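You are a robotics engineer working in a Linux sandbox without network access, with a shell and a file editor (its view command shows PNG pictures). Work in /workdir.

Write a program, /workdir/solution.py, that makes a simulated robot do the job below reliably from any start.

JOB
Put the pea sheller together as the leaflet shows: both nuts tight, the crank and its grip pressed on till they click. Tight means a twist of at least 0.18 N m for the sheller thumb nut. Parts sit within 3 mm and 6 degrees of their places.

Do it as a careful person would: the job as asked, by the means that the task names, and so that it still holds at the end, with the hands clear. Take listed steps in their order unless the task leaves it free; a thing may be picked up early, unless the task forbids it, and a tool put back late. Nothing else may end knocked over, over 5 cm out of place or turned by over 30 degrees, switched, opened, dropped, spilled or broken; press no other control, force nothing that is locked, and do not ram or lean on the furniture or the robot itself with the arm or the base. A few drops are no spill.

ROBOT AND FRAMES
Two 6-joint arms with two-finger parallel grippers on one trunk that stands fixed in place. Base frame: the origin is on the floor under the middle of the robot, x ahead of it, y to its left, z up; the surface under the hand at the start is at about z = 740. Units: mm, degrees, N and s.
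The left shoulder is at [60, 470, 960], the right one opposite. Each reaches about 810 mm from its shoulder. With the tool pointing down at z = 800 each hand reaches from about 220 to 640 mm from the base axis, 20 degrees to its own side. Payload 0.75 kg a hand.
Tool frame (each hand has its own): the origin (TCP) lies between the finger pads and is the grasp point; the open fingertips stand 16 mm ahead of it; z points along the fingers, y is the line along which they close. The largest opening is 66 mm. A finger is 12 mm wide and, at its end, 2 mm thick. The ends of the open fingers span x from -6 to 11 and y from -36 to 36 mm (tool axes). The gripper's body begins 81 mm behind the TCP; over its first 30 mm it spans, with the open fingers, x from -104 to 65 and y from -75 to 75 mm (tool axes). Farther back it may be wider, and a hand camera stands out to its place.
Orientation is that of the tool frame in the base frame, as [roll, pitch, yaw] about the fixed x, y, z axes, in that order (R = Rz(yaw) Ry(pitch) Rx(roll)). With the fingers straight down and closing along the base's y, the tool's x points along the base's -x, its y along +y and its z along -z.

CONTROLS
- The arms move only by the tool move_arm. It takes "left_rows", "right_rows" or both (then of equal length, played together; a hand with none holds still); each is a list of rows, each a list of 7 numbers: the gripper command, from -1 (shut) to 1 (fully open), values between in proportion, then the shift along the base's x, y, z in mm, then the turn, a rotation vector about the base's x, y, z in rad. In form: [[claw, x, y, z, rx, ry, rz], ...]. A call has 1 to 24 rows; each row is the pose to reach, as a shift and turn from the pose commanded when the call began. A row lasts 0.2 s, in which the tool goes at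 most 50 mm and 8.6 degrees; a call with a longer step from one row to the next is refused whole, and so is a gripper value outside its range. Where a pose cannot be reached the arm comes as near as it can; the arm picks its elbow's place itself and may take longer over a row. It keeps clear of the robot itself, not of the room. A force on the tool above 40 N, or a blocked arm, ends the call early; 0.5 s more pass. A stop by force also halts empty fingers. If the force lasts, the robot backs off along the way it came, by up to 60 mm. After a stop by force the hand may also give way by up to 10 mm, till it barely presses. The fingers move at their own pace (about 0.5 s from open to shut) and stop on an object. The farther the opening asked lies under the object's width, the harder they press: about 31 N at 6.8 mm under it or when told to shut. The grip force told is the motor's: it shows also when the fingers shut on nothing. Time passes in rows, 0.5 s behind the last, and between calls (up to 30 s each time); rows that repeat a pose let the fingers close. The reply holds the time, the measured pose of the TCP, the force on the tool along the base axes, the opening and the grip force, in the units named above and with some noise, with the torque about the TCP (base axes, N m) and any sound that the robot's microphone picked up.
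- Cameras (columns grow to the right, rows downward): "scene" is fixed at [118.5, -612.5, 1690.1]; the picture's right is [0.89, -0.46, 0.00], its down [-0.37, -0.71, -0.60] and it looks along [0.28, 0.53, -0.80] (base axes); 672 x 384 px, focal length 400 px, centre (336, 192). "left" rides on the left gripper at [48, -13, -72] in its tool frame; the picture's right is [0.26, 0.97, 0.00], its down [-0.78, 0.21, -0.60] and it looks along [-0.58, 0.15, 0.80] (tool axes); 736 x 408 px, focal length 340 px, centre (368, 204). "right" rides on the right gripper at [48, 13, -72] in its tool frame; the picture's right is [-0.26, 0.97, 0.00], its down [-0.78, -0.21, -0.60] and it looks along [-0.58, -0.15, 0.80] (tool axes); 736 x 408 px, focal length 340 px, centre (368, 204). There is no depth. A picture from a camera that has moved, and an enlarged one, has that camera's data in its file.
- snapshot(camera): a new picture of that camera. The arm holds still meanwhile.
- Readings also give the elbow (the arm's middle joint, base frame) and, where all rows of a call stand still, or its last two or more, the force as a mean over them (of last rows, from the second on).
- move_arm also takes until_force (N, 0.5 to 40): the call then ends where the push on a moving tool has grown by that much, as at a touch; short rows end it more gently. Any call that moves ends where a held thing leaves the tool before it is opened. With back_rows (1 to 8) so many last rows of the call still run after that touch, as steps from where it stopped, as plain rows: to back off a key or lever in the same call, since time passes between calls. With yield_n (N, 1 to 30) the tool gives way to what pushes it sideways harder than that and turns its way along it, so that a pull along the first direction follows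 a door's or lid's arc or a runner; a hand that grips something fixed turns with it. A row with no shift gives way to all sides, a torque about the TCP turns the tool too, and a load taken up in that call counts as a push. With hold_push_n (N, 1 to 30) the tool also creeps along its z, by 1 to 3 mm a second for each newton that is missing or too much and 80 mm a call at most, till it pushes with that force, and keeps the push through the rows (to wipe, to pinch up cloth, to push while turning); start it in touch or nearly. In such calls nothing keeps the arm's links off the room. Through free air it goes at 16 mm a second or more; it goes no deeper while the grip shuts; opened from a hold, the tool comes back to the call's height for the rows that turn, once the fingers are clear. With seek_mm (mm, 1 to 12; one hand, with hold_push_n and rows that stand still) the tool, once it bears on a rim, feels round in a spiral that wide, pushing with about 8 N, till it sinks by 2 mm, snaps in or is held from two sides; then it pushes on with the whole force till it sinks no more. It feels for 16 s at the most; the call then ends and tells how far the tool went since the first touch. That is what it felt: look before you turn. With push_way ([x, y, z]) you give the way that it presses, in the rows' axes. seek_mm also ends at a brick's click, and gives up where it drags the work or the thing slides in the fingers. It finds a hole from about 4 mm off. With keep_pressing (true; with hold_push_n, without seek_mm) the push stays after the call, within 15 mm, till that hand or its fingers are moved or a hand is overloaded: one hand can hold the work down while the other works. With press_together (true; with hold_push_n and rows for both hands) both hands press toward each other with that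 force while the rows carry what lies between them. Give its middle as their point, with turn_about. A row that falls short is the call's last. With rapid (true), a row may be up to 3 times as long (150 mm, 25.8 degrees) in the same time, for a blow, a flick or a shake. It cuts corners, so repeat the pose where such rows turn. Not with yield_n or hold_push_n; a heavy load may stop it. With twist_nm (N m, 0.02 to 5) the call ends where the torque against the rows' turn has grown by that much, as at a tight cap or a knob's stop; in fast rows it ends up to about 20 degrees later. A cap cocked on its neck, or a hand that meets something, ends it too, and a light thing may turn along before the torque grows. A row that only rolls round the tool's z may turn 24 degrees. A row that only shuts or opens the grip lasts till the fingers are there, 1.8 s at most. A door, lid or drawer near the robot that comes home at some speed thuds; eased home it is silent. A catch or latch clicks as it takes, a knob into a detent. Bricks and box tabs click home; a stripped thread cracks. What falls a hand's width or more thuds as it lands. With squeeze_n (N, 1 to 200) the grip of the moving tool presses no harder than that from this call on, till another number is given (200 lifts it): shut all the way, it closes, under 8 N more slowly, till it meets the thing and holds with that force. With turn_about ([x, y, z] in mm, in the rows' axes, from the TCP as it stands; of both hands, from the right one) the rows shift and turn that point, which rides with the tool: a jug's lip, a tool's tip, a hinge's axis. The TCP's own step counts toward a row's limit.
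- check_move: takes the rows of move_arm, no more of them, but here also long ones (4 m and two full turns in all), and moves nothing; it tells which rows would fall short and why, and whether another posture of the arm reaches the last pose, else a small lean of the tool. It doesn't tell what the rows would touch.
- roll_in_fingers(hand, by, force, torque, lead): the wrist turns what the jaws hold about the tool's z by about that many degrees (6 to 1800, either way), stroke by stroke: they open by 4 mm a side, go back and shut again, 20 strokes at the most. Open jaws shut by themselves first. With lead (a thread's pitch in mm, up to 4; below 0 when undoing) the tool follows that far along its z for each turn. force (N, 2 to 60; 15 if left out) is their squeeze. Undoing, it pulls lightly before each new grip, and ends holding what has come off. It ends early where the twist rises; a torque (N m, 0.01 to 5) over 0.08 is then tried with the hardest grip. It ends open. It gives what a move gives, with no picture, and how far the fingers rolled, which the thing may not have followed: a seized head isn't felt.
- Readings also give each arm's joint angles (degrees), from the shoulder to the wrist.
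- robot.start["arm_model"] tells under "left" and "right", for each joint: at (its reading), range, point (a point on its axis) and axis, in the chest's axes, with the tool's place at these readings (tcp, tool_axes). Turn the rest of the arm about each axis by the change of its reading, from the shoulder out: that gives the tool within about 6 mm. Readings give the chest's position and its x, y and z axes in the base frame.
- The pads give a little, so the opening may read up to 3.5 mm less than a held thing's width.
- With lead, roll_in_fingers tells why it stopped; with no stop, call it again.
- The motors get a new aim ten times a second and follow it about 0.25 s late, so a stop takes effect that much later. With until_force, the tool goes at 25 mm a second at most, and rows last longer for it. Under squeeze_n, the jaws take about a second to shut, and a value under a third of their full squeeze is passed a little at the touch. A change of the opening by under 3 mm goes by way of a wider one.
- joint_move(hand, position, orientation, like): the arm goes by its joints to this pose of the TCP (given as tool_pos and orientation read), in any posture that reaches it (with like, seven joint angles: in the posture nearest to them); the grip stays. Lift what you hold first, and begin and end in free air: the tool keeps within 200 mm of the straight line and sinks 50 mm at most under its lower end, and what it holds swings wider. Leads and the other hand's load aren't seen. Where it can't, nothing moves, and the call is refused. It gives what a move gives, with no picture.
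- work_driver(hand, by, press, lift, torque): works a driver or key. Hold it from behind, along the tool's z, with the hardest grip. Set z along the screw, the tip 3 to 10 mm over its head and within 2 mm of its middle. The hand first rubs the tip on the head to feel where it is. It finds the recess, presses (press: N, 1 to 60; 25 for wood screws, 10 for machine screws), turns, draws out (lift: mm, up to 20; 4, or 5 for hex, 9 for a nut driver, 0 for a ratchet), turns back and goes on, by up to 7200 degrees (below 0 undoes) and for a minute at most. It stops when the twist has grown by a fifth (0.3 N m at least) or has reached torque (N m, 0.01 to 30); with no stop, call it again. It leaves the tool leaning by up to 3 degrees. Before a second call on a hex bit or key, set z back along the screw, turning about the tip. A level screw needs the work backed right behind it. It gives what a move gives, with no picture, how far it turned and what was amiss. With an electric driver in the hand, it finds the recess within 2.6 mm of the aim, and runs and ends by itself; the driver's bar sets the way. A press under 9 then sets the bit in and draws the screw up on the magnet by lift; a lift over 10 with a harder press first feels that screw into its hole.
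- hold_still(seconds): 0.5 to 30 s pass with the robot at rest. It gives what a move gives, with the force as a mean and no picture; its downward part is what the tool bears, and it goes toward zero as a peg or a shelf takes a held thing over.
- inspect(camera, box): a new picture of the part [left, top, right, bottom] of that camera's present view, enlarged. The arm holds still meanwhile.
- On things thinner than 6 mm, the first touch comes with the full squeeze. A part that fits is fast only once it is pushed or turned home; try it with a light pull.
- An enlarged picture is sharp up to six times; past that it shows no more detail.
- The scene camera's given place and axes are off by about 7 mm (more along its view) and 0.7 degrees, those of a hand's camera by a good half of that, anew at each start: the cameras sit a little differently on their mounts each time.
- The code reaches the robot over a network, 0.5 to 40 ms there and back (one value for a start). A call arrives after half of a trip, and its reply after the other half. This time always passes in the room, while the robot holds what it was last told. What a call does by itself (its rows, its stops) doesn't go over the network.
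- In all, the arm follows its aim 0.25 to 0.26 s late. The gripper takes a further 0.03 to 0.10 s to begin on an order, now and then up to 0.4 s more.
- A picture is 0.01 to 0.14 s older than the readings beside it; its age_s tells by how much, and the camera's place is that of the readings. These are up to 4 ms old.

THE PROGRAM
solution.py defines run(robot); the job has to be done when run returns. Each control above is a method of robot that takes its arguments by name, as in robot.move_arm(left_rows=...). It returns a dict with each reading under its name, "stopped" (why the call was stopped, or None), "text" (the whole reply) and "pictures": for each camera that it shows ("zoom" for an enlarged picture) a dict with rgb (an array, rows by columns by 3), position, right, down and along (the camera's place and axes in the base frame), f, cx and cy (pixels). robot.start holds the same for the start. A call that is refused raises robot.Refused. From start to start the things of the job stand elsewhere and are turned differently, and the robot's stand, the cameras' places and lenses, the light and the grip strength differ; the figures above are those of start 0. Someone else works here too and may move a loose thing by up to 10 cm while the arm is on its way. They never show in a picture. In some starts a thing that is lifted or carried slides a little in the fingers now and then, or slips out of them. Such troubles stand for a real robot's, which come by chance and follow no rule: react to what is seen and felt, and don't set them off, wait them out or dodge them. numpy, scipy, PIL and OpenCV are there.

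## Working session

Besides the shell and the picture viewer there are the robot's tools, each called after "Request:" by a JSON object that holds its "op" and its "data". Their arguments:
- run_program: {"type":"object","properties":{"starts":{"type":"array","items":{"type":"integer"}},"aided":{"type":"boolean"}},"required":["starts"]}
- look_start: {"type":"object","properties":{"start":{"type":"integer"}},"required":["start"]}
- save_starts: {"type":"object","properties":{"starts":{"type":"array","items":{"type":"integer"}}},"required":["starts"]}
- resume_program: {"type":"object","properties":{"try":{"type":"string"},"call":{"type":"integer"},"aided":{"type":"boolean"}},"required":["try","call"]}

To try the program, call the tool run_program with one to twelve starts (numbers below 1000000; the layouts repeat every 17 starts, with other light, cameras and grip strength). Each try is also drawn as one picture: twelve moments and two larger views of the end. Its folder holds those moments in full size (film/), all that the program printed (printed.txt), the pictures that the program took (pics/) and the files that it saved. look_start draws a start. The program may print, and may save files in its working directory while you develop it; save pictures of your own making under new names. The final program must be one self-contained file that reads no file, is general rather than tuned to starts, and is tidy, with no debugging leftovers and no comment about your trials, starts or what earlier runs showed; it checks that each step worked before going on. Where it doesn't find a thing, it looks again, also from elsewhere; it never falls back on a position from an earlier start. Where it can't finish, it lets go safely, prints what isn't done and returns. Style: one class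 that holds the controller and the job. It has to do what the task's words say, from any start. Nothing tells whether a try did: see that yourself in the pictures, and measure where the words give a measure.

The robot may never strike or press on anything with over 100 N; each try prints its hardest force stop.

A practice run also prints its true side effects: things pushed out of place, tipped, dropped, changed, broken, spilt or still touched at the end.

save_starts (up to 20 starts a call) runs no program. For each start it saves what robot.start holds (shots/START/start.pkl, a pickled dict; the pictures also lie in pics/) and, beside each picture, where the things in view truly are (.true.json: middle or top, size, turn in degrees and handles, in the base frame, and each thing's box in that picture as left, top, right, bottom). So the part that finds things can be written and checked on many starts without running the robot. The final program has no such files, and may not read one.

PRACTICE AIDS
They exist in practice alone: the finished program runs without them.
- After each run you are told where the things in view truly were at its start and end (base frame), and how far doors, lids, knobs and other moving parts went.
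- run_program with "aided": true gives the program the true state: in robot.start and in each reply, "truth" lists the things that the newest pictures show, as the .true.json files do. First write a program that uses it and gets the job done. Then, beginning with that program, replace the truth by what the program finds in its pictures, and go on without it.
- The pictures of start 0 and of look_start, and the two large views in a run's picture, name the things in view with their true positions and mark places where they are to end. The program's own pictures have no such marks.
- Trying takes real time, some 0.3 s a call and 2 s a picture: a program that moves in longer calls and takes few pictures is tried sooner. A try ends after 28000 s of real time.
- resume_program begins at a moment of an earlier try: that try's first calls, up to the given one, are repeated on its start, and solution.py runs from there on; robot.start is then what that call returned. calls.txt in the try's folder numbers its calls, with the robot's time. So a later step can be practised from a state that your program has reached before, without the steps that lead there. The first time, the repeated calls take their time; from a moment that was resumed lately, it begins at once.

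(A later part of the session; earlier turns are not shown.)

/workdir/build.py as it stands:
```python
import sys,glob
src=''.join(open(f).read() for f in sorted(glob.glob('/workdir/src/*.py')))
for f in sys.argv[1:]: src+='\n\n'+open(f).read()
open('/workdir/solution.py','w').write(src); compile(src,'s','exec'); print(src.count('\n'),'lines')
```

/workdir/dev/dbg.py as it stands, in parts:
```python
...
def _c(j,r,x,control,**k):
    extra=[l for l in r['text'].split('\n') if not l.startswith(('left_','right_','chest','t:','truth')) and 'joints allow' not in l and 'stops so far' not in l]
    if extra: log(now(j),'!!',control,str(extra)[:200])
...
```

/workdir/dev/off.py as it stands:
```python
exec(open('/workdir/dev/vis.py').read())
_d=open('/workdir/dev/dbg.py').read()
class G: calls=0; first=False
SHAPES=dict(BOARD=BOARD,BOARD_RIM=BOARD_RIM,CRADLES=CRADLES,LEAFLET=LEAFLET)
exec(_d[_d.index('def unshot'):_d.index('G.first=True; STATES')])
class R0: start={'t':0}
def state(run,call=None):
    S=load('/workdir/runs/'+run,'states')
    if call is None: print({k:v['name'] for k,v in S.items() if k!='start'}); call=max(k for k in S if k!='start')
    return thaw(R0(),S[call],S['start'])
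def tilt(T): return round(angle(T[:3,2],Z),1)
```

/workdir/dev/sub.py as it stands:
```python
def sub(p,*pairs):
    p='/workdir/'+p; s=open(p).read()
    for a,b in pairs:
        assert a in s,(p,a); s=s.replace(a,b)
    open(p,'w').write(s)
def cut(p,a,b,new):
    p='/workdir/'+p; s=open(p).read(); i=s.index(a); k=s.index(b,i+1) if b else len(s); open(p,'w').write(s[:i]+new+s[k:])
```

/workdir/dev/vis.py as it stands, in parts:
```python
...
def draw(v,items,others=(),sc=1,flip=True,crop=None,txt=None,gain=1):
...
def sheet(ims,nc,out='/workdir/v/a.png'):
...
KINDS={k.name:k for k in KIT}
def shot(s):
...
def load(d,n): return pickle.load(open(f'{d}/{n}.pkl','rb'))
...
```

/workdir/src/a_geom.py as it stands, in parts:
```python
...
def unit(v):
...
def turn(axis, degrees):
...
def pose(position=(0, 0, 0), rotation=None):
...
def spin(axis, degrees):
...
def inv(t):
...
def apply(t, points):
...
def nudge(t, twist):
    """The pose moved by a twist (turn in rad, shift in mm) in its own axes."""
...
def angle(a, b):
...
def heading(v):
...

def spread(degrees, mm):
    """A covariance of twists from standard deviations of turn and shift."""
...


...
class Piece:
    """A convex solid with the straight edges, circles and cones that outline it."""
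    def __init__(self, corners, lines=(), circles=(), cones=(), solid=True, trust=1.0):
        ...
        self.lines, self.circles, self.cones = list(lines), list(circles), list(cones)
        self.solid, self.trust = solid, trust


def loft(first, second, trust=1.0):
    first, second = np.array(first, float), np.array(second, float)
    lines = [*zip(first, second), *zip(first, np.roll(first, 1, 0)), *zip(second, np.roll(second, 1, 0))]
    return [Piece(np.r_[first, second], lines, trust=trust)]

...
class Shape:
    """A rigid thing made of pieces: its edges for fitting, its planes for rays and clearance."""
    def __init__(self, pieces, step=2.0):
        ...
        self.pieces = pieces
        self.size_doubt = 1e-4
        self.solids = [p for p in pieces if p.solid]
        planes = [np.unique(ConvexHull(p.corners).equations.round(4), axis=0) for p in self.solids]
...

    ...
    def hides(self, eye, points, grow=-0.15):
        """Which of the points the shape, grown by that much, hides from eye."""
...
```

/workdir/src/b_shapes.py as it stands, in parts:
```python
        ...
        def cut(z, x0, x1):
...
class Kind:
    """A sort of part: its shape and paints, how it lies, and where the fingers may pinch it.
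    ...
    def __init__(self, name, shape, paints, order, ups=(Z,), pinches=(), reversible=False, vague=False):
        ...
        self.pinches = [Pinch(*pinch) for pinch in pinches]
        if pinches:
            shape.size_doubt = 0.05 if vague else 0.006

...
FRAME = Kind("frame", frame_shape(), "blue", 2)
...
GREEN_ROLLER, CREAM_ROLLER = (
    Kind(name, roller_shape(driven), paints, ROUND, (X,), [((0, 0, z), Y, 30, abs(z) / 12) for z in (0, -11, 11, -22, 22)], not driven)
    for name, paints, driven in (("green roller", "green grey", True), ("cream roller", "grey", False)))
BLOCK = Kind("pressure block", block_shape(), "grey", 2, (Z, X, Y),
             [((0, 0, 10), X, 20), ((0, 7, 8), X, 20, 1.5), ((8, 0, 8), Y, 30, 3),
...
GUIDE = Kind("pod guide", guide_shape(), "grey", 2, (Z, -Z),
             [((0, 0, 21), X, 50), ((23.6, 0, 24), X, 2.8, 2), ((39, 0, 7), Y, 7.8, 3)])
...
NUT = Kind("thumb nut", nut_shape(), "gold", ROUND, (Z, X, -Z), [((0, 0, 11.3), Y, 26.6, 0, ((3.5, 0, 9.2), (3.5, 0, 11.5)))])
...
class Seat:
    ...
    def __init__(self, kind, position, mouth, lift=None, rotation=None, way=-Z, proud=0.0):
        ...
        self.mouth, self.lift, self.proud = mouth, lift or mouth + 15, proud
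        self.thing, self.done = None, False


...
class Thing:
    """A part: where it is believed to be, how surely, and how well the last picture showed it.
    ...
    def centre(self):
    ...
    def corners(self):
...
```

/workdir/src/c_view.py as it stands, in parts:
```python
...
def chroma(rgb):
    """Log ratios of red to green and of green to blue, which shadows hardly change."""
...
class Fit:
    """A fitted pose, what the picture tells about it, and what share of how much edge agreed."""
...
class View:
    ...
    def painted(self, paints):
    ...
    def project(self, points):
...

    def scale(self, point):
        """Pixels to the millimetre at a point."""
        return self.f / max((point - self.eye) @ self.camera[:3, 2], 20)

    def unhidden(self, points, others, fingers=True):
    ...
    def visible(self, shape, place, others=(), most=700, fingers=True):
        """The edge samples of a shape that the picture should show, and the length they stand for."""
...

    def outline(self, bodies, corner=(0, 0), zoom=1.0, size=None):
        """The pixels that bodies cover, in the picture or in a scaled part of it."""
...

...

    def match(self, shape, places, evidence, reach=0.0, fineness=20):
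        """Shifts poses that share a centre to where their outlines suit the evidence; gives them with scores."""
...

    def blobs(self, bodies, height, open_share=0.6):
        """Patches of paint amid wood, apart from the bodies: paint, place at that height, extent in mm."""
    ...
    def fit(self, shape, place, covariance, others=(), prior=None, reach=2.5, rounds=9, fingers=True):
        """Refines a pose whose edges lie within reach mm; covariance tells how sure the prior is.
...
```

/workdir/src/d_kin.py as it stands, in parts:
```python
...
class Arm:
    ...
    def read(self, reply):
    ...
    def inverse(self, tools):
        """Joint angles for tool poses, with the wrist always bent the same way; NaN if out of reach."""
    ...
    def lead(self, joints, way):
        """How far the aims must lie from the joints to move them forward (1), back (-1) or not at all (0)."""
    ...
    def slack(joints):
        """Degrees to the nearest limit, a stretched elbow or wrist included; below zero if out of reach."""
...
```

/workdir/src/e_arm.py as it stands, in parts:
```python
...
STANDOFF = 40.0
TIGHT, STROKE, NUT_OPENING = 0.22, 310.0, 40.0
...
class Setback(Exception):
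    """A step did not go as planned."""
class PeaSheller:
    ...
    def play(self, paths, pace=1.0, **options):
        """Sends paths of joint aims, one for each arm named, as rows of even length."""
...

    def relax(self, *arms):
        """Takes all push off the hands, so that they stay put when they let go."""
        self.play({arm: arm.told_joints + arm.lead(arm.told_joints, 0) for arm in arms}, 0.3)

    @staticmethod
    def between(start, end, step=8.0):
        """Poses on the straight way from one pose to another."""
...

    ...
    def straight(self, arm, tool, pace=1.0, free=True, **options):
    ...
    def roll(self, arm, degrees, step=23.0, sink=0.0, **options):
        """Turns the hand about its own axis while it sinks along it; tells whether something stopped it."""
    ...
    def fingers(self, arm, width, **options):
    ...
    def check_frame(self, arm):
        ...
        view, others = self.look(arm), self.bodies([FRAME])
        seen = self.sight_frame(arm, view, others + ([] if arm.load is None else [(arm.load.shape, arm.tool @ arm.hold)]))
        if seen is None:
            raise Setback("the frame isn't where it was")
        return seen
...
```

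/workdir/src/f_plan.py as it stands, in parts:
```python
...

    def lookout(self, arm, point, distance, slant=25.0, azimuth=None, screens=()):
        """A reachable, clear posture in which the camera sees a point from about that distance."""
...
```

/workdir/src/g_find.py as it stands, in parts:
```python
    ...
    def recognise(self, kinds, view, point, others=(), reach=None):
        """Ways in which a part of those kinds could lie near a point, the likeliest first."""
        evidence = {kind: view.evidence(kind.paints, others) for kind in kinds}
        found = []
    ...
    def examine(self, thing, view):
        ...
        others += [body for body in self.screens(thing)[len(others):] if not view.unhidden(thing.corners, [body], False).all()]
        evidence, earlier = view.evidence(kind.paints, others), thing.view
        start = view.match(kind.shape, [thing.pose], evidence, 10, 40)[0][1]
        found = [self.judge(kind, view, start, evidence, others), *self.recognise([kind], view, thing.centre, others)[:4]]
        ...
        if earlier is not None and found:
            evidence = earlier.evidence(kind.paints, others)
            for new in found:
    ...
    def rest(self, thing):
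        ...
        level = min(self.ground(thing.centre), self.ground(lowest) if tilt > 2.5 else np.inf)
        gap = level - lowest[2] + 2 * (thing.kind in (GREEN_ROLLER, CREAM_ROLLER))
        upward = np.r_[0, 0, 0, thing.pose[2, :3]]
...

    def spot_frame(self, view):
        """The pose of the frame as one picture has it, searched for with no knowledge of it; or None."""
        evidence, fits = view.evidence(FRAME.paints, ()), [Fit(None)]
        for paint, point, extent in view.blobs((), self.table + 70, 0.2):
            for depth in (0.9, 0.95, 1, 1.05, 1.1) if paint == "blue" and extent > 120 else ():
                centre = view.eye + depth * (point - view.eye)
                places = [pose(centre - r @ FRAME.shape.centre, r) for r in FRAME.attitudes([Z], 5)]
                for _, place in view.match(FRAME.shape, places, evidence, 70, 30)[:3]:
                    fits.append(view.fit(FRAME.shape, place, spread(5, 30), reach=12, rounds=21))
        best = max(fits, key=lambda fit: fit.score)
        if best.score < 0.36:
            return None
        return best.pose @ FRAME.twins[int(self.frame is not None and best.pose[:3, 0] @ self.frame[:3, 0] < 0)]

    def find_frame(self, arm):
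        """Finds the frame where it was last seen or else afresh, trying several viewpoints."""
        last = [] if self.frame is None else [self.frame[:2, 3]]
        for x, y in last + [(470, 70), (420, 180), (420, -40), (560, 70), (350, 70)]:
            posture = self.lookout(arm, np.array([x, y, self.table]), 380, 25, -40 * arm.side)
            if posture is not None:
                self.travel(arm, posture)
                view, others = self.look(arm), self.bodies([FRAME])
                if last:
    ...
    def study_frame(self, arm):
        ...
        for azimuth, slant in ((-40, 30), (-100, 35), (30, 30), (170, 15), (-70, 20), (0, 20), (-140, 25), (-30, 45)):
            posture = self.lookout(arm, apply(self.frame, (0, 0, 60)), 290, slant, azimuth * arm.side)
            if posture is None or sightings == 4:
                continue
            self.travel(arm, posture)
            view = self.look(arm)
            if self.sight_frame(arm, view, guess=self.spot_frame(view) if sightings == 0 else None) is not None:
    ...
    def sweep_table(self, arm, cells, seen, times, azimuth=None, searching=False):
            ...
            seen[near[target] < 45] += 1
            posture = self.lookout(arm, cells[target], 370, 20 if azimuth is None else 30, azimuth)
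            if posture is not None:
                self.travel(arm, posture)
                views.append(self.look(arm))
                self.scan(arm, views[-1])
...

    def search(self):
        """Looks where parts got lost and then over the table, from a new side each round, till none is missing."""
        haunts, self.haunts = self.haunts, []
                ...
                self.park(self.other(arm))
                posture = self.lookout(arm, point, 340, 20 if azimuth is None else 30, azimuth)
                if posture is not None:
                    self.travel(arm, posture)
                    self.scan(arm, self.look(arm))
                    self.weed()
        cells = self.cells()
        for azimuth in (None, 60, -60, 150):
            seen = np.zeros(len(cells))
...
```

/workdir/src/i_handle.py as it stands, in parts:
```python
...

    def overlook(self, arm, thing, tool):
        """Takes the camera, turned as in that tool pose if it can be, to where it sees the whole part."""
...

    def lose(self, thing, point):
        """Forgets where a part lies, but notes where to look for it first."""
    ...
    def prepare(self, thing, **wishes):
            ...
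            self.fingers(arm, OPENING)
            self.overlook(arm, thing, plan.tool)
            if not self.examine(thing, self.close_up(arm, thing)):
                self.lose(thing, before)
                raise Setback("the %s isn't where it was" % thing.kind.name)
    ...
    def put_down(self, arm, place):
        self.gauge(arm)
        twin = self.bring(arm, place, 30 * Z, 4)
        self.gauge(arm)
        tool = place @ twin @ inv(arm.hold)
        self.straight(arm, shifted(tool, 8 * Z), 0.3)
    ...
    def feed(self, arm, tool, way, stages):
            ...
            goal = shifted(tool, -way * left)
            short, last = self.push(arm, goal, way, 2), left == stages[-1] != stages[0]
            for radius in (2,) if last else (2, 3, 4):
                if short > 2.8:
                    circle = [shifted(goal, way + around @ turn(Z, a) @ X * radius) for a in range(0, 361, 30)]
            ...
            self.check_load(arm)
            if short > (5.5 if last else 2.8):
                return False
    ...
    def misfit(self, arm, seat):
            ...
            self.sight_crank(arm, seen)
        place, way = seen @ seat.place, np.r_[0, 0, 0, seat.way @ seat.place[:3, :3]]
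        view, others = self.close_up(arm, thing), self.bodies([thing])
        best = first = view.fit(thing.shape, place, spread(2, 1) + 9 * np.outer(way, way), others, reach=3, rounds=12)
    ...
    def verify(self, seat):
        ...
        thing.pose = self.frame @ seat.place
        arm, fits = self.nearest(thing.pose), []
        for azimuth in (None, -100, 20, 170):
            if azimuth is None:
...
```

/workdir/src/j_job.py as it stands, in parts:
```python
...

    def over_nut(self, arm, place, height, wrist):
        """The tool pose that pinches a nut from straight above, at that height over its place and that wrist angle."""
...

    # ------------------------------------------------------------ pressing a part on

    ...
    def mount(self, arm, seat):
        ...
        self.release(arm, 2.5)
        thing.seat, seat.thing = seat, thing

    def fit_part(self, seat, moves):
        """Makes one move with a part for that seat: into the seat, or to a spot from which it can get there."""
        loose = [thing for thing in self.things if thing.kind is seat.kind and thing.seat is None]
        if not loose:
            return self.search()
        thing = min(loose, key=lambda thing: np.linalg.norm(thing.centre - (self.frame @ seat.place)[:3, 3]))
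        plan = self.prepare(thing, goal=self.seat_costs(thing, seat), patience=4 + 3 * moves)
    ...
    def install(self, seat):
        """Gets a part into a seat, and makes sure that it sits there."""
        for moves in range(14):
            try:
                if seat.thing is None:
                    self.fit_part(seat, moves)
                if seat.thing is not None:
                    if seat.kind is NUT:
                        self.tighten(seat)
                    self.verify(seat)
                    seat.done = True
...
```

View /workdir/v/a.png

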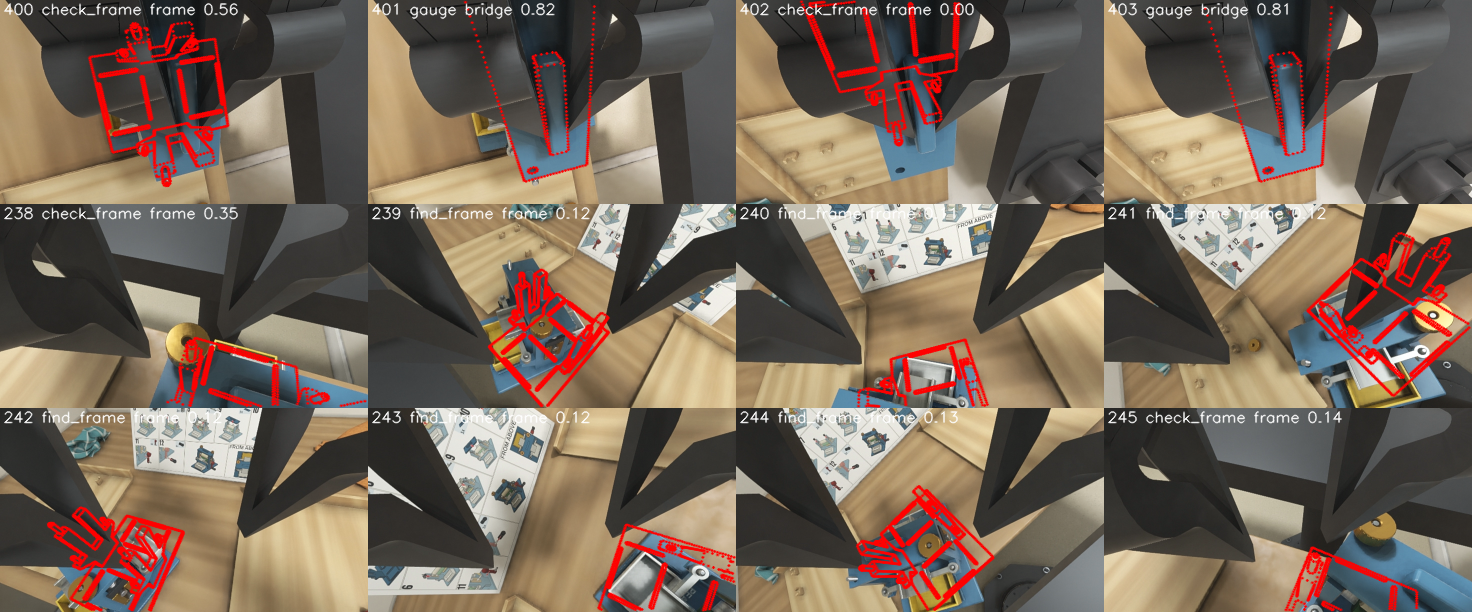

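```bash
cd /workdir && cat > /tmp/ed.py <<'E'
exec(open('/workdir/dev/sub.py').read())
sub('src/a_geom.py',
('''def spread(degrees, mm):''','''def clipped(corners, heights):
    """Points that span what is left of a convex solid where heights, given at its corners, are above zero."""
    kept = heights > 0
    share = heights[kept, None] / (heights[kept, None] - heights[~kept])
    cuts = corners[kept, None] + share[..., None] * (corners[~kept] - corners[kept, None])
    return np.vstack([corners[kept], cuts.reshape(-1, 3)])


def spread(degrees, mm):'''),
('''        self.solid, self.trust = solid, trust
''','''        self.solid, self.trust = solid, trust

    def moved(self, t):
        return Piece(apply(t, self.corners), [apply(t, line) for line in self.lines],
                     [(apply(t, centre), t[:3, :3] @ axis, radius) for centre, axis, radius in self.circles],
                     [(apply(t, a), ra, apply(t, b), rb) for a, ra, b, rb in self.cones], self.solid, self.trust)
'''),
('''        self.size_doubt = 1e-4
''','''        self.size_doubt, self.paint = 1e-4, None
'''))
sub('src/b_shapes.py',
('''        if pinches:
            shape.size_doubt''','''        shape.paint = self.paints[0]
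        if pinches:
            shape.size_doubt'''),
('''        self.thing, self.done = None, False
''','''        self.thing, self.height, self.done = None, proud, False
'''),
('''BLOCK = Kind(''','''ROLLERS = (GREEN_ROLLER, CREAM_ROLLER)
BLOCK = Kind('''))
cut('src/c_view.py','    def outline(self','    def match(self','''    def outline(self, bodies, corner=(0, 0), zoom=1.0, size=None, above=-np.inf):
        """The pixels that bodies cover with what they have above a height, in the picture or in a scaled part of it."""
        mask = np.zeros(self.size[::-1] if size is None else size, np.uint8)
        for shape, place in bodies:
            points, cuts = apply(place, shape.corners), shape.cuts
            if self.depth(points).min() < 5 or points[:, 2].min() < above:
                pieces = [clipped(piece, self.depth(piece) - 5) for piece in np.split(points, cuts)]
                pieces = [clipped(piece, piece[:, 2] - max(above, 0)) for piece in pieces]
                points, cuts = np.vstack(pieces), np.cumsum([len(piece) for piece in pieces])
            pixels = np.clip((self.project(points) - corner) * zoom * 16, -1e7, 1e7).astype(np.int32)
            for piece in filter(len, np.split(pixels, cuts)):
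                cv2.fillConvexPoly(mask, cv2.convexHull(piece), 1, shift=4)
        return mask

    def covered(self, bodies, margin=2, above=-np.inf):
        """The pixels taken by the fingers and by those bodies."""
        return cv2.dilate(self.outline([*self.fingers, *bodies], above=above), np.ones((2 * margin + 1,) * 2)) > 0

    def evidence(self, paints, bodies=(), level=-np.inf):
        """1 where the picture shows those paints and -1 where it doesn't.

        It is 0 where a body may hide a part that lies at that level, or may be taken for it."""
        alike = [body for body in bodies if body[0].paint == paints[0]]
        unsure = self.covered(bodies, above=level) | self.covered(alike)
        return np.where(unsure, 0, 2 * self.painted(paints).astype(np.float32) - 1)

''')
sub('src/c_view.py',
('''    def scale(self, point):
        """Pixels to the millimetre at a point."""
        return self.f / max((point - self.eye) @ self.camera[:3, 2], 20)
''','''    def depth(self, points):
        return (points - self.eye) @ self.camera[:3, 2]

    def scale(self, point):
        """Pixels to the millimetre at a point."""
        return self.f / max(self.depth(point), 20)
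'''))
sub('src/g_find.py',
('''{kind: view.evidence(kind.paints, others) for kind in kinds}''','''{kind: view.evidence(kind.paints, others, point[2] - 5) for kind in kinds}'''),
('''        evidence, earlier = view.evidence(kind.paints, others), thing.view
''','''        earlier, level = thing.view, thing.centre[2] - 5
        evidence = view.evidence(kind.paints, others, level)
'''),
('''earlier.evidence(kind.paints, others)''','''earlier.evidence(kind.paints, others, level)'''),
('''thing.kind in (GREEN_ROLLER, CREAM_ROLLER)''','''thing.kind in ROLLERS'''))
cut('src/g_find.py','    def spot_frame(','    def find_frame(','''    def spot_frame(self, view):
        """The pose of the frame with all that is mounted on it, searched for afresh in one picture; or None."""
        seats = [thing.seat for thing in self.things if thing.seat is not None]
        shape = Shape(FRAME.shape.pieces + [piece.moved(seat.place) for seat in seats for piece in seat.kind.shape.pieces], 3.0)
        evidence = (view.evidence(FRAME.paints) + view.evidence(FRAME.paints + [seat.kind.paints[0] for seat in seats])) / 2
        points = [point for paint, point, extent in view.blobs((), self.table + 70, 0.2) if paint == "blue" and extent > 120]
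        facing, fits = 0, [Fit(None)]
        if self.frame is not None:
            facing, points = heading(self.frame[:3, 0]), points[:1] + [apply(self.frame, shape.centre)]
        rotations = [turn(Z, facing + degrees) for degrees in range(-90, 90, 5)]
        for point, depth in itertools.product(points, (0.9, 0.95, 1, 1.05, 1.1)):
            places = [pose(view.eye + depth * (point - view.eye) - r @ shape.centre, r) for r in rotations]
            for _, place in view.match(shape, places, evidence, 90, 30)[:3]:
                fits.append(view.fit(shape, place, spread(5, 30), reach=12, rounds=21))
        best = max(fits, key=lambda fit: fit.score * min(fit.length, 600))
        return best.pose if best.score > 0.33 else None

''')
E
python3 /tmp/ed.py && python3 build.py && cat > dev/t24.py <<'E'
exec(open('/workdir/dev/off.py').read())
j=state('027_start17',783); S=load('runs/027_start17','shots'); T=load('runs/027_start17','truths')
ims=[]
for k in (239,240,241,242,243,244,246,249,251):
    s=S[k]; v=shot(s); t0=time.process_time(); r=j.spot_frame(v)
    fr=[t for c,x in T if c<=s['call'] for t in (x.get('things',x) if isinstance(x,dict) else x) if t['name']=='sheller frame'][-1]
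    print(k,None if r is None else (r[:3,3],heading(r[:3,0]),tilt(r)),fr['centre'],fr['yaw'],j.frame[:3,3],round(time.process_time()-t0,1))
    ims.append(draw(v,[] if r is None else [(FRAME.shape,r)],sc=.5,txt=str(k)))
sheet(ims,3)
E
python3 dev/t24.py
```

```text
2281 lines
239 (array([323.3 ,  75.81, 740.48]), 69.0729381154769, 0.3) [326.0, 73.0, 822.0] 68.0 [346.24  34.41 740.15] 3.2
240 (array([321.46,  72.61, 743.72]), 72.12424456381989, 2.6) [326.0, 73.0, 822.0] 68.0 [346.24  34.41 740.15] 3.7
241 (array([323.05,  76.14, 741.71]), 68.97280400013663, 0.2) [326.0, 73.0, 822.0] 68.0 [346.24  34.41 740.15] 5.1
242 (array([322.39,  75.48, 741.76]), 69.01951492958399, 0.7) [326.0, 73.0, 822.0] 68.0 [346.24  34.41 740.15] 3.7
243 None [326.0, 73.0, 822.0] 68.0 [346.24  34.41 740.15] 3.3
244 (array([323.27,  75.37, 740.27]), 68.81290105284765, 1.1) [326.0, 73.0, 822.0] 68.0 [346.24  34.41 740.15] 4.2
246 (array([323.46,  75.62, 740.32]), 68.96216485943206, 0.5) [326.0, 73.0, 822.0] 68.0 [346.24  34.41 740.15] 3.5
249 (array([323.01,  75.71, 740.77]), 68.74426240764139, 0.6) [326.0, 73.0, 822.0] 68.0 [346.24  34.41 740.15] 3.8
251 (array([321.87,  73.85, 740.51]), 68.96857055023105, 0.5) [326.0, 73.0, 822.0] 68.0 [346.24  34.41 740.15] 4.5
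```

```bash
cd /workdir && cat > /tmp/ed.py <<'E'
exec(open('/workdir/dev/sub.py').read())
sub('src/e_arm.py',
('''    def relax(self, *arms):
        """Takes all push off the hands, so that they stay put when they let go."""
        self.play({arm: arm.told_joints + arm.lead(arm.told_joints, 0) for arm in arms}, 0.3)
''','''    def relax(self, *arms, lean=0.0):
        """Takes all push off the hands, so that they stay put; with lean they would sooner sink than rise."""
        self.play({arm: arm.told_joints + arm.lead(arm.told_joints, lean * np.eye(6)[1]) for arm in arms}, 0.3)
'''),
('''        seen = self.sight_frame(arm, view, others + ([] if arm.load is None else [(arm.load.shape, arm.tool @ arm.hold)]))
        if seen is None:
''','''        others += [] if arm.load is None else [(arm.load.shape, arm.tool @ arm.hold)]
        if view.visible(FRAME.shape, self.frame, others)[3] < 80:
            return self.frame
        seen = self.sight_frame(arm, view, others)
        if seen is None:
'''))
cut('src/e_arm.py','''    @staticmethod
    def in_sight''','''    @staticmethod
    def arm_balls''','''    def obscured(self, thing, eye):
        """The share of a part that other things hide from there."""
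        points = apply(thing.pose, thing.shape.points[::1 + len(thing.shape.points) // 30])
        points = points + 4 * unit(eye - points)
        return np.any([shape.hides(apply(inv(place), eye), apply(inv(place), points))
                       for shape, place in self.screens(thing)], axis=0).mean()

''')
cut('src/f_plan.py','    def lookout(',None,'''    def lookout(self, arm, point, distance, slant=25.0, azimuth=None, thing=None):
        """Takes the camera to where it sees a point, and a part that lies there, from about that distance; tells if it could."""
        rays = [turn(Z, a) @ turn(Y, -s) @ -Z for s in (10, 25, 40, 55) for a in range(0, 360, 30)]
        wishes = [abs(angle(ray, -Z) - slant) if azimuth is None else angle(ray, turn(Z, azimuth) @ turn(Y, -slant) @ -Z)
                  for ray in rays]
        hidden = [0 if thing is None else self.obscured(thing, point - distance * ray) for ray in rays]
        joints = arm.inverse(np.array([self.viewpoint(arm, point, ray, distance, roll) for ray in rays for roll in range(0, 360, 30)]))
        costs = (np.abs(joints - arm.joints) @ (0.3, 0.3, 0.2, 0.2, 0.2, 0.15) + 20 * (joints[:, 4] < 20)
                 + np.repeat(3 * np.array(wishes) + 300 * np.array(hidden), 12))
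        for k in [k for k in np.argsort(costs) if arm.slack(joints[k]) > 3][:200]:
            if self.clearance(arm, joints[k])[0] > 25:
                self.travel(arm, joints[k])
                return True
        return False

''')
sub('src/g_find.py',
('''            posture = self.lookout(arm, np.array([x, y, self.table]), 380, 25, -40 * arm.side)
            if posture is not None:
                self.travel(arm, posture)
''','''            if self.lookout(arm, np.array([x, y, self.table + 30]), 360, 25, -40 * arm.side):
'''),
('''            posture = self.lookout(arm, apply(self.frame, (0, 0, 60)), 290, slant, azimuth * arm.side)
            if posture is None or sightings == 4:
                continue
            self.travel(arm, posture)
''','''            if sightings == 4 or not self.lookout(arm, apply(self.frame, (0, 0, 60)), 290, slant, azimuth * arm.side):
                continue
'''),
('''            posture = self.lookout(arm, cells[target], 370, 20 if azimuth is None else 30, azimuth)
            if posture is not None:
                self.travel(arm, posture)
''','''            if self.lookout(arm, cells[target], 370, 20 if azimuth is None else 30, azimuth):
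'''),
('''                posture = self.lookout(arm, point, 340, 20 if azimuth is None else 30, azimuth)
                if posture is not None:
                    self.travel(arm, posture)
''','''                if self.lookout(arm, point, 340, 20 if azimuth is None else 30, azimuth):
'''),
('''    def search(self):
''','''    def search(self, rounds=4):
'''),
('''for azimuth in (None, 60, -60, 150):''','''for azimuth in (None, 60, -60, 150)[:rounds]:'''))
cut('src/i_handle.py','    def overlook(','    def lose(','''    def views_of(self, arm, thing, tool, azimuths):
        """Takes the camera to one view of a part after another; for the first it is turned as in that tool pose, if it can be."""
        rotation, distance = (tool @ arm.mount)[:3, :3], 110 + 1.8 * thing.shape.radius
        for more in (0, 40, 80):
            eye = thing.centre - rotation @ unit((0, -0.23, 1)) * (distance + more)
            joints = arm.inverse(pose(eye, rotation) @ inv(arm.mount))
            if (arm.slack(joints) > 1 and self.clearance(arm, joints)[0] > 12
                    and (thing.seat is not None or self.obscured(thing, eye) < 0.2)):
                self.travel(arm, joints)
                yield
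                break
        else:
            if self.lookout(arm, thing.centre, distance + 70, thing=thing):
                yield
        for azimuth in azimuths:
            if self.lookout(arm, thing.centre, distance + 50, 35, azimuth * arm.side, thing):
                yield

''')
sub('src/i_handle.py',
('''            self.overlook(arm, thing, plan.tool)
            if not self.examine(thing, self.close_up(arm, thing)):
''','''            if not any(self.examine(thing, self.close_up(arm, thing)) for _ in self.views_of(arm, thing, plan.tool, [-60])):
'''),
('''            short, last = self.push(arm, goal, way, 2), left == stages[-1] != stages[0]
            for radius in (2,) if last else (2, 3, 4):
''','''            short = self.push(arm, goal, way, 2)
            lenient = left == stages[-1] != stages[0] and arm.load.kind not in ROLLERS
            for radius in (2,) if lenient else (2, 3, 4):
'''),
('''(5.5 if last else 2.8)''','''(5.5 if lenient else 2.8)'''),
('''        self.gauge(arm)
        twin = self.bring(arm, self.frame @ seat.place, self.exit(seat), 2.5)
        for attempt in range(5):
            seen''','''        for _ in range(5):
            self.gauge(arm)
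            twin = self.bring(arm, self.frame @ seat.place, self.exit(seat), 2.5)
            seen'''),
('''        place, way = seen @ seat.place, np.r_[0, 0, 0, seat.way @ seat.place[:3, :3]]
''','''        way = np.r_[0, 0, 0, seat.way @ seat.place[:3, :3]]
        place = nudge(seen @ seat.place, -seat.height * way)
'''))
cut('src/i_handle.py','        for azimuth in (None, -100, 20, 170):','        best = max(fits','''        for _ in self.views_of(arm, thing, arm.tool, (-100, 20, 170)):
            fit, error = self.misfit(arm, seat)
            turned, moved = np.linalg.norm(error[:3]), np.linalg.norm(error[3:])
            if fit.score > 0.42 and moved < 4.5 and np.degrees(turned) < 6 and moved + turned * thing.shape.radius < 6.5:
                return
            fits.append(fit)
''')
sub('src/i_handle.py',('self.nearest(thing.pose), []','self.nearest(thing.pose), [Fit(thing.pose)]'))
cut('src/j_job.py','    def over_nut(','    # ------------------------------------------------------------ pressing','''    def over_nut(self, arm, place, height, wrist=-STROKE / 2):
        """The tool pose that pinches a nut from straight above, at that height over its place and that wrist angle."""
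        tool = pose(apply(place, (0, 0, 22.5 + height)), np.diag([-1., 1, -1]))
        return tool @ spin(Z, wrist - arm.inverse(tool)[5]) @ pose((-1, 0, 0))

    def take_nut(self, arm, tool):
        self.straight(arm, tool, 0.2, free=False)
        self.settle(arm, tool, across=1.3, along=2.2, degrees=2.5, tries=4)
        self.relax(arm, lean=0.5)
        self.fingers(arm, 0)
        if abs(arm.width - 25.5) > 3:
            raise Setback("the fingers didn't close on the thumb nut as they should")

    def wind_back(self, arm, place, height):
        """Lets go of a nut and turns the hand back above it."""
        self.relax(arm)
        self.fingers(arm, NUT_OPENING)
        self.straight(arm, self.over_nut(arm, place, height + 13, arm.joints[5]), 0.25)
        self.roll(arm, -STROKE / 2 - arm.joints[5])

    def tighten(self, seat):
        """Screws a nut down, stroke by stroke, till it withstands the twist twice running."""
        place = self.frame @ seat.place
        arm = min(self.arms, key=lambda arm: self.strain(arm, self.over_nut(arm, place, STANDOFF, 0)[None])[0][0])
        self.park(self.other(arm))
        self.fingers(arm, NUT_OPENING)
        self.travel(arm, arm.inverse(self.over_nut(arm, place, 40)))
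        place, firm = self.check_frame(arm) @ seat.place, False
        self.straight(arm, self.over_nut(arm, place, seat.height + 15), 0.3)
        try:
            for _ in range(14):
                self.take_nut(arm, self.over_nut(arm, place, seat.height))
                before = arm.joints[5]
                if not firm:
                    firm = (self.roll(arm, STROKE / 2 - before, sink=1.0, twist_nm=0.9 * TIGHT)
                            or self.reply[arm.name + "_moment"][2] > 0.8 * TIGHT)
                elif firm := self.roll(arm, 60, 5, twist_nm=1.5 * TIGHT) or self.reply[arm.name + "_moment"][2] > TIGHT:
                    seat.height = 0.0
                    return
                seat.height = max(seat.height - (arm.joints[5] - before) / 360, 0)
                self.wind_back(arm, place, seat.height)
            raise Setback("the thumb nut doesn't get tight")
        finally:
            self.relax(arm)
            self.fingers(arm, NUT_OPENING)
            self.back_off(arm)
            self.doubt_frame(1, 2)

''')
sub('src/j_job.py',
('''        thing.seat, seat.thing = seat, thing

    def fit_part(self, seat, moves):
        """Makes one move with a part for that seat: into the seat, or to a spot from which it can get there."""
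        loose = [thing for thing in self.things if thing.kind is seat.kind and thing.seat is None]
        if not loose:
            return self.search()
        thing = min(loose, key''','''        thing.seat, seat.thing, seat.height = seat, thing, seat.proud * (seat.kind is NUT)

    def loose(self, kind):
        return [thing for thing in self.things if thing.kind is kind and thing.seat is None]

    def fit_part(self, seat, moves):
        """Makes one move with a part for that seat: into the seat, or to a spot from which it can get there."""
        thing = min(self.loose(seat.kind), key'''),
('''            self.search()
        except Setback as another''','''            self.search(rounds=1)
        except Setback as another'''),
('''        for moves in range(14):
            try:
                if seat.thing is None:
                    self.fit_part(seat, moves)
                if seat.thing is not None:
                    if seat.kind is NUT:
                        self.tighten(seat)
''','''        searches = 0
        for moves in range(14):
            try:
                if seat.thing is None and self.loose(seat.kind):
                    self.fit_part(seat, moves)
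                elif seat.thing is None:
                    if (searches := searches + 1) > 2:
                        break
                    self.search()
                if seat.thing is not None:
                    if seat.kind is NUT:
                        self.verify(seat)
                        self.tighten(seat)
'''))
sub('dev/dbg.py',("'joints allow' not in l and 'stops so far' not in l","'joints allow' not in l and 'stops so far' not in l and 'torque grew' not in l"))
E
python3 /tmp/ed.py && python3 build.py && grep -n "lookout\|in_sight\|overlook" src/*.py && cat > dev/t25.py <<'E'
exec(open('/workdir/dev/off.py').read())
ims=[]
for run,call,k in (('027_start18',649,205),('027_start20',636,229),('027_start23',503,205)):
    j=state(run,call); S=load('runs/'+run,'shots'); s=S[k]; v=shot(s)
    name=s['fits'][0][0]; th=min(j.loose(KINDS[name]),key=lambda t:np.linalg.norm(t.centre-s['point'])) if j.loose(KINDS[name]) else None
    if th is None:
        th=Thing(KINDS[name],s['fits'][0][1],spread(3,2)); j.things.append(th)
    t0=time.process_time(); print(run,name,'obscured',j.obscured(th,v.eye),j.examine(th,v),th.merit,apply(inv(j.frame),th.centre),tilt(th.pose),time.process_time()-t0)
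    ims.append(draw(v,[(th.shape,th.pose)],sc=.5))
    if 'roller' in name:
        seat=j.steps[3][0]; t0=time.process_time(); p=j.plan(th,goal=j.seat_costs(th,seat)); print(p.arm.name,p.grasp.width,p.spot,p.tool[:3,2],time.process_time()-t0)
for n in (17,18,19,20,21,22,23,24,25,26,27,31):
    j=state('027_start%d'%n,min(k for k in load('runs/027_start%d'%n,'states') if k!='start')); S=load('runs/027_start%d'%n,'shots'); F=j.frame; j.frame=None
    t0=time.process_time(); r=j.spot_frame(shot(S[0])); print(n,None if r is None else (r[:3,3],round(heading(r[:3,0]),1)),F[:3,3],round(heading(F[:3,0]),1),round(time.process_time()-t0,1))
sheet(ims,3)
E
python3 dev/t25.py
```

```text
Traceback (most recent call last):
  File "/tmp/ed.py", line 18, in <module>
    cut('src/e_arm.py','''    @staticmethod
    ~~~^^^^^^^^^^^^^^^^^^^^^^^^^^^^^^^^^^^^
  File "<string>", line 7, in cut
ValueError: substring not found
python3.13: can't open file '/workdir/dev/t25.py': [Errno 2] No such file or directory
```

```bash
cd /workdir && python3 - <<'E'
s=open('/tmp/ed.py').read()
i=s.index("sub('src/e_arm.py'"); k=s.index("cut('src/e_arm.py'")
s=s[:i]+s[k:].replace("cut('src/e_arm.py'","cut('src/f_plan.py'")
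open('/tmp/ed.py','w').write(s)
E
python3 /tmp/ed.py && python3 build.py && grep -n "lookout\|in_sight\|overlook" src/*.py; cat > dev/t25.py <<'E'
exec(open('/workdir/dev/off.py').read())
ims=[]
for run,call,k in (('027_start18',649,205),('027_start20',636,229),('027_start23',503,205)):
    j=state(run,call); S=load('runs/'+run,'shots'); s=S[k]; v=shot(s)
    name=s['fits'][0][0]; th=min(j.loose(KINDS[name]),key=lambda t:np.linalg.norm(t.centre-s['point'])) if j.loose(KINDS[name]) else None
    if th is None:
        th=Thing(KINDS[name],s['fits'][0][1],spread(3,2)); j.things.append(th)
    t0=time.process_time(); print(run,name,'obscured',j.obscured(th,v.eye),j.examine(th,v),th.merit,apply(inv(j.frame),th.centre),tilt(th.pose),time.process_time()-t0)
    ims.append(draw(v,[(th.shape,th.pose)],sc=.5))
    if 'roller' in name:
        seat=j.steps[3][0]; t0=time.process_time(); p=j.plan(th,goal=j.seat_costs(th,seat)); print(p.arm.name,p.grasp.width,p.spot,p.tool[:3,2],time.process_time()-t0)
for n in (17,18,19,20,21,22,23,24,25,26,27,31):
    j=state('027_start%d'%n,min(k for k in load('runs/027_start%d'%n,'states') if k!='start')); S=load('runs/027_start%d'%n,'shots'); F=j.frame; j.frame=None
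    t0=time.process_time(); r=j.spot_frame(shot(S[0])); print(n,None if r is None else (r[:3,3],round(heading(r[:3,0]),1)),F[:3,3],round(heading(F[:3,0]),1),round(time.process_time()-t0,1))
sheet(ims,3)
E
python3 dev/t25.py
```

```text
2290 lines
src/f_plan.py:137:    def lookout(self, arm, point, distance, slant=25.0, azimuth=None, thing=None):
src/g_find.py:140:            if self.lookout(arm, np.array([x, y, self.table + 30]), 360, 25, -40 * arm.side):
src/g_find.py:158:            if sightings == 4 or not self.lookout(arm, apply(self.frame, (0, 0, 60)), 290, slant, azimuth * arm.side):
src/g_find.py:182:            if self.lookout(arm, cells[target], 370, 20 if azimuth is None else 30, azimuth):
src/g_find.py:275:                if self.lookout(arm, point, 340, 20 if azimuth is None else 30, azimuth):
src/i_handle.py:16:            if self.lookout(arm, thing.centre, distance + 70, thing=thing):
src/i_handle.py:19:            if self.lookout(arm, thing.centre, distance + 50, 35, azimuth * arm.side, thing):
027_start18 pod guide obscured 0.27586206896551724 False 0.0 [220.5   22.16  27.55] 0.1 0.11760473000000005
027_start20 cream roller obscured 0.0 True 0.634206012953129 [  3.61   0.96 107.49] 82.2 0.3892633529999998
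left 30 None [-0.   -0.14 -0.99] 3.209632454
027_start23 cream roller obscured 0.03571428571428571 True 0.6867594139694074 [ -2.85   0.83 106.9 ] 97.1 0.44284667600000027
left 30 None [ 0.   -0.14 -0.99] 3.0053432079999993
17 None [363.83  44.67 740.  ] 86.7 0.1
18 (array([480.69, 132.35, 744.71]), -77.0) [458.35 137.36 740.52] -75.2 2.1
19 (array([545.94, -11.32, 740.5 ]), -82.7) [556.16   6.15 740.1 ] -83.1 1.8
20 (array([521.52,  61.24, 743.89]), -86.7) [533.48  76.51 740.16] -90.1 1.7
21 (array([494.04,  36.65, 746.87]), -98.6) [488.18  59.78 740.14] -97.1 1.4
22 (array([525.12,  -0.82, 746.68]), -76.5) [511.02   1.51 740.21] -78.0 1.6
23 (array([516.88, -29.1 , 738.43]), -90.0) [535.25 -29.45 740.03] -90.7 1.7
24 None [561.05  -7.02 740.28] 91.1 1.3
25 None [446.19 -29.62 740.09] -89.6 0.2
26 (array([511.62,  25.71, 734.6 ]), -84.4) [537.24  28.11 740.59] -87.5 1.3
27 (array([442.18,  93.54, 739.51]), -71.4) [439.95  88.27 740.64] 108.5 1.4
31 (array([510.31, 175.93, 739.78]), -27.0) [509.93 164.3  740.37] 149.4 1.7
```

```bash
cd /workdir && cat > dev/t26.py <<'E'
exec(open('/workdir/dev/off.py').read())
for n in (17,24,25):
    S=load('runs/027_start%d'%n,'shots'); print(n,[(s['by'][0],round(max([f[3] for f in s['fits']] or [0]),2)) for s in S[:4]])
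j=state('027_start18',649); S=load('runs/027_start18','shots'); s=S[205]; v=shot(s)
n,p0,p1,sc,l=max(s['fits'],key=lambda f:f[3]); th=Thing(GUIDE,p1,spread(3,2)); j.things.append(th)
print([(t.kind.name,t.centre) for t in j.things if t.seat is None])
others=j.bodies([th]); ev=v.evidence(GUIDE.paints,others,th.centre[2]-5)
print(v.match(GUIDE.shape,[p1],ev,0,40)[0][0]); t=j.judge(GUIDE,v,p1,ev,others); print(t.merit,t.support,t.centre,t.corners[:,2].min(),j.table,j.ground(t.corners,8).max())
ims=[draw(v,[(GUIDE.shape,p1)],sc=.6),np.dstack([cv2.resize((ev+1)*127,None,fx=.6,fy=.6)[::-1,::-1]]*3).astype(np.uint8)]
for n in (17,24,25): ims.append(draw(shot(load('runs/027_start%d'%n,'shots')[0]),[],sc=.6))
sheet(ims,3)
E
python3 dev/t26.py
```

```text
17 [('find_frame', 0), ('find_frame', 0), ('find_frame', 0.49), ('study_frame', 0.51)]
24 [('find_frame', 0.2), ('find_frame', 0.52), ('study_frame', 0.56), ('study_frame', 0.58)]
25 [('find_frame', 0), ('find_frame', 0.46), ('study_frame', 0.43), ('study_frame', 0.5)]
[('bridge', array([ 473.2 , -308.13,  761.92])), ('thumb nut', array([675.93, 386.52, 748.97])), ('thumb nut', array([441.35, 489.96, 758.1 ])), ('crank grip', array([378.38, -57.57, 769.7 ])), ('crank', array([ 314.81, -349.98,  754.99])), ('pod guide', array([ 376.05, -113.41,  763.79]))]
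0.3294275403022766
0.47305776404466454 27.296192569096647 [ 376.11 -113.55  763.68] 749.405653458759 740.5934981957997 749.5934981957997
```

View /workdir/v/a.png

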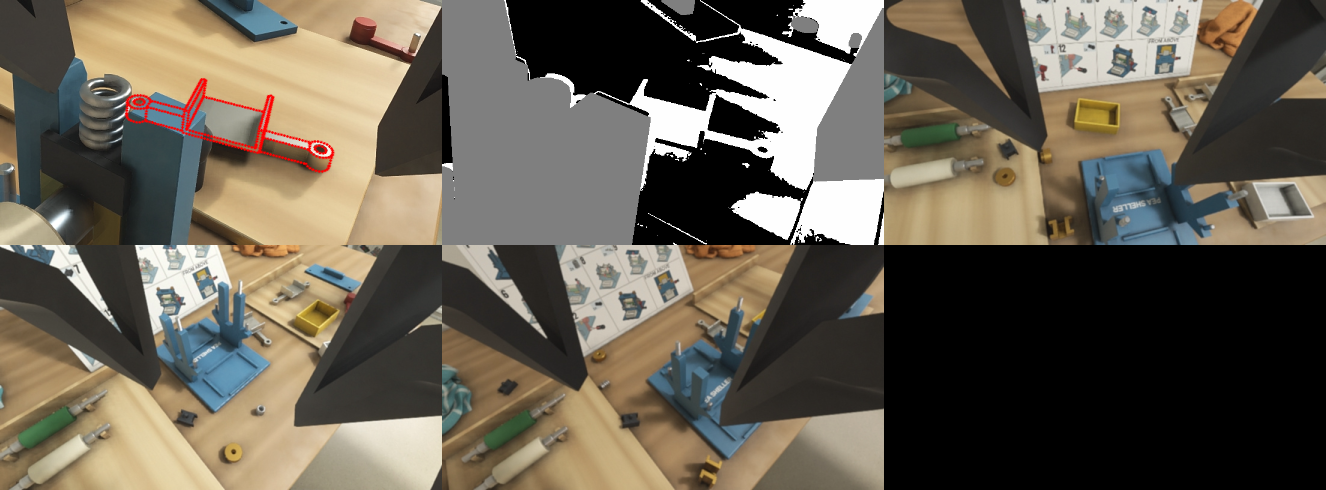

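```bash
cd /workdir && cat > dev/t26.py <<'E'
exec(open('/workdir/dev/off.py').read())
S=load('runs/027_start18','shots'); v=shot(S[205]); c=chroma(v.rgb)-v.wood; print(v.wood)
R=v.rgb[::-1,::-1]; C=c[::-1,::-1]
for x,y in ((300,100),(420,120),(480,150),(540,170),(590,200),(560,330),(400,330),(390,210),(480,250)): print((x,y),R[y,x],C[y,x])
# chroma of wood against brightness
for n in (18,24,19,27):
    S=load('runs/027_start%d'%n,'shots'); rows=[]
    for s in S[::6]:
        v=shot(s); c=(chroma(v.rgb)-v.wood)[::6,::6].reshape(-1,2); r=v.rgb[::6,::6].reshape(-1,3).astype(float)
        k=(c[:,0]>-.13)&(c[:,0]<.12)&(c[:,1]>-.17)&(c[:,1]<.15); rows.append(np.c_[r,c][k])
    rows=np.vstack(rows)
    for lo in (60,100,140,180,200,215,230,240,248):
        k=(rows[:,0]>=lo)&(rows[:,0]<lo+8)
        if k.sum()>20: print(n,lo,k.sum(),np.median(rows[k],0))
for n in (17,24,25):
    j=state('027_start%d'%n,min(k for k in load('runs/027_start%d'%n,'states') if k!='start')); v=shot(load('runs/027_start%d'%n,'shots')[0])
    print(n,[(p,x,round(e)) for p,x,e in v.blobs((),810,0.2) if p=='blue'],j.frame[:3,3])
E
python3 dev/t26.py
```

```text
[0.22 0.37]
(300, 100) [225 197 143] [-0.09 -0.06]
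(420, 120) [213 182 131] [-0.06 -0.05]
(480, 150) [222 196 149] [-0.09 -0.1 ]
(540, 170) [228 201 157] [-0.1  -0.13]
(590, 200) [233 215 174] [-0.13 -0.16]
(560, 330) [224 198 152] [-0.09 -0.11]
(400, 330) [205 175 128] [-0.06 -0.07]
(390, 210) [158 158 144] [-0.22 -0.28]
(480, 250) [107  86  58] [-0.01  0.02]
18 60 3382 [63.   52.   39.   -0.05 -0.12]
18 100 6247 [104.    81.    55.     0.01  -0.01]
18 140 10963 [144.   110.    74.     0.03   0.01]
18 180 14263 [183.   145.    97.    -0.01   0.02]
18 200 16223 [204.   166.   114.    -0.04  -0.  ]
18 215 10975 [218.   185.   130.    -0.07  -0.04]
18 230 1221 [232.   198.   141.    -0.07  -0.04]
18 240 279 [242.   210.   148.    -0.08  -0.02]
18 248 97 [250.   219.   155.    -0.08  -0.02]
24 60 5578 [63.   57.   47.   -0.06 -0.14]
24 100 6291 [104.    86.    63.     0.01  -0.01]
24 140 11272 [143.   118.    84.     0.03   0.01]
24 180 19500 [184.   155.   111.     0.     0.02]
24 200 19046 [203.   176.   133.    -0.02  -0.02]
24 215 18631 [218.   194.   153.    -0.04  -0.06]
24 230 6824 [233.   210.   166.    -0.06  -0.07]
24 240 4441 [243.   222.   178.    -0.07  -0.08]
24 248 2288 [250.   231.   189.    -0.08  -0.1 ]
19 60 2970 [64.   53.   41.   -0.04 -0.06]
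19 100 9788 [104.    84.    59.     0.01   0.01]
19 140 18090 [143.   121.    89.    -0.03  -0.01]
19 180 14950 [183.   154.   116.    -0.02  -0.02]
19 200 7350 [203.   175.   134.    -0.04  -0.02]
19 215 5605 [218.   190.   148.    -0.06  -0.05]
19 230 2682 [233.   207.   166.    -0.08  -0.07]
19 240 1107 [242.   215.   178.    -0.07  -0.1 ]
19 248 473 [250.   227.   191.    -0.09  -0.12]
27 60 5797 [64.   62.   50.   -0.07 -0.11]
27 100 10339 [104.    99.    76.    -0.02  -0.03]
27 140 39123 [144.   136.   104.    -0.02  -0.03]
27 180 23049 [183.   179.   142.    -0.06  -0.08]
27 200 7421 [203.   201.   163.    -0.08  -0.1 ]
27 215 2690 [218.   212.   167.    -0.07  -0.08]
27 230 375 [232.   211.   151.     0.02   0.02]
17 [] [363.83  44.67 740.  ]
24 [('blue', array([ 506.69, -328.18,  810.  ]), 124)] [561.05  -7.02 740.28]
25 [('blue', array([ 446.37, -151.87,  810.  ]), 27)] [446.19 -29.62 740.09]
```

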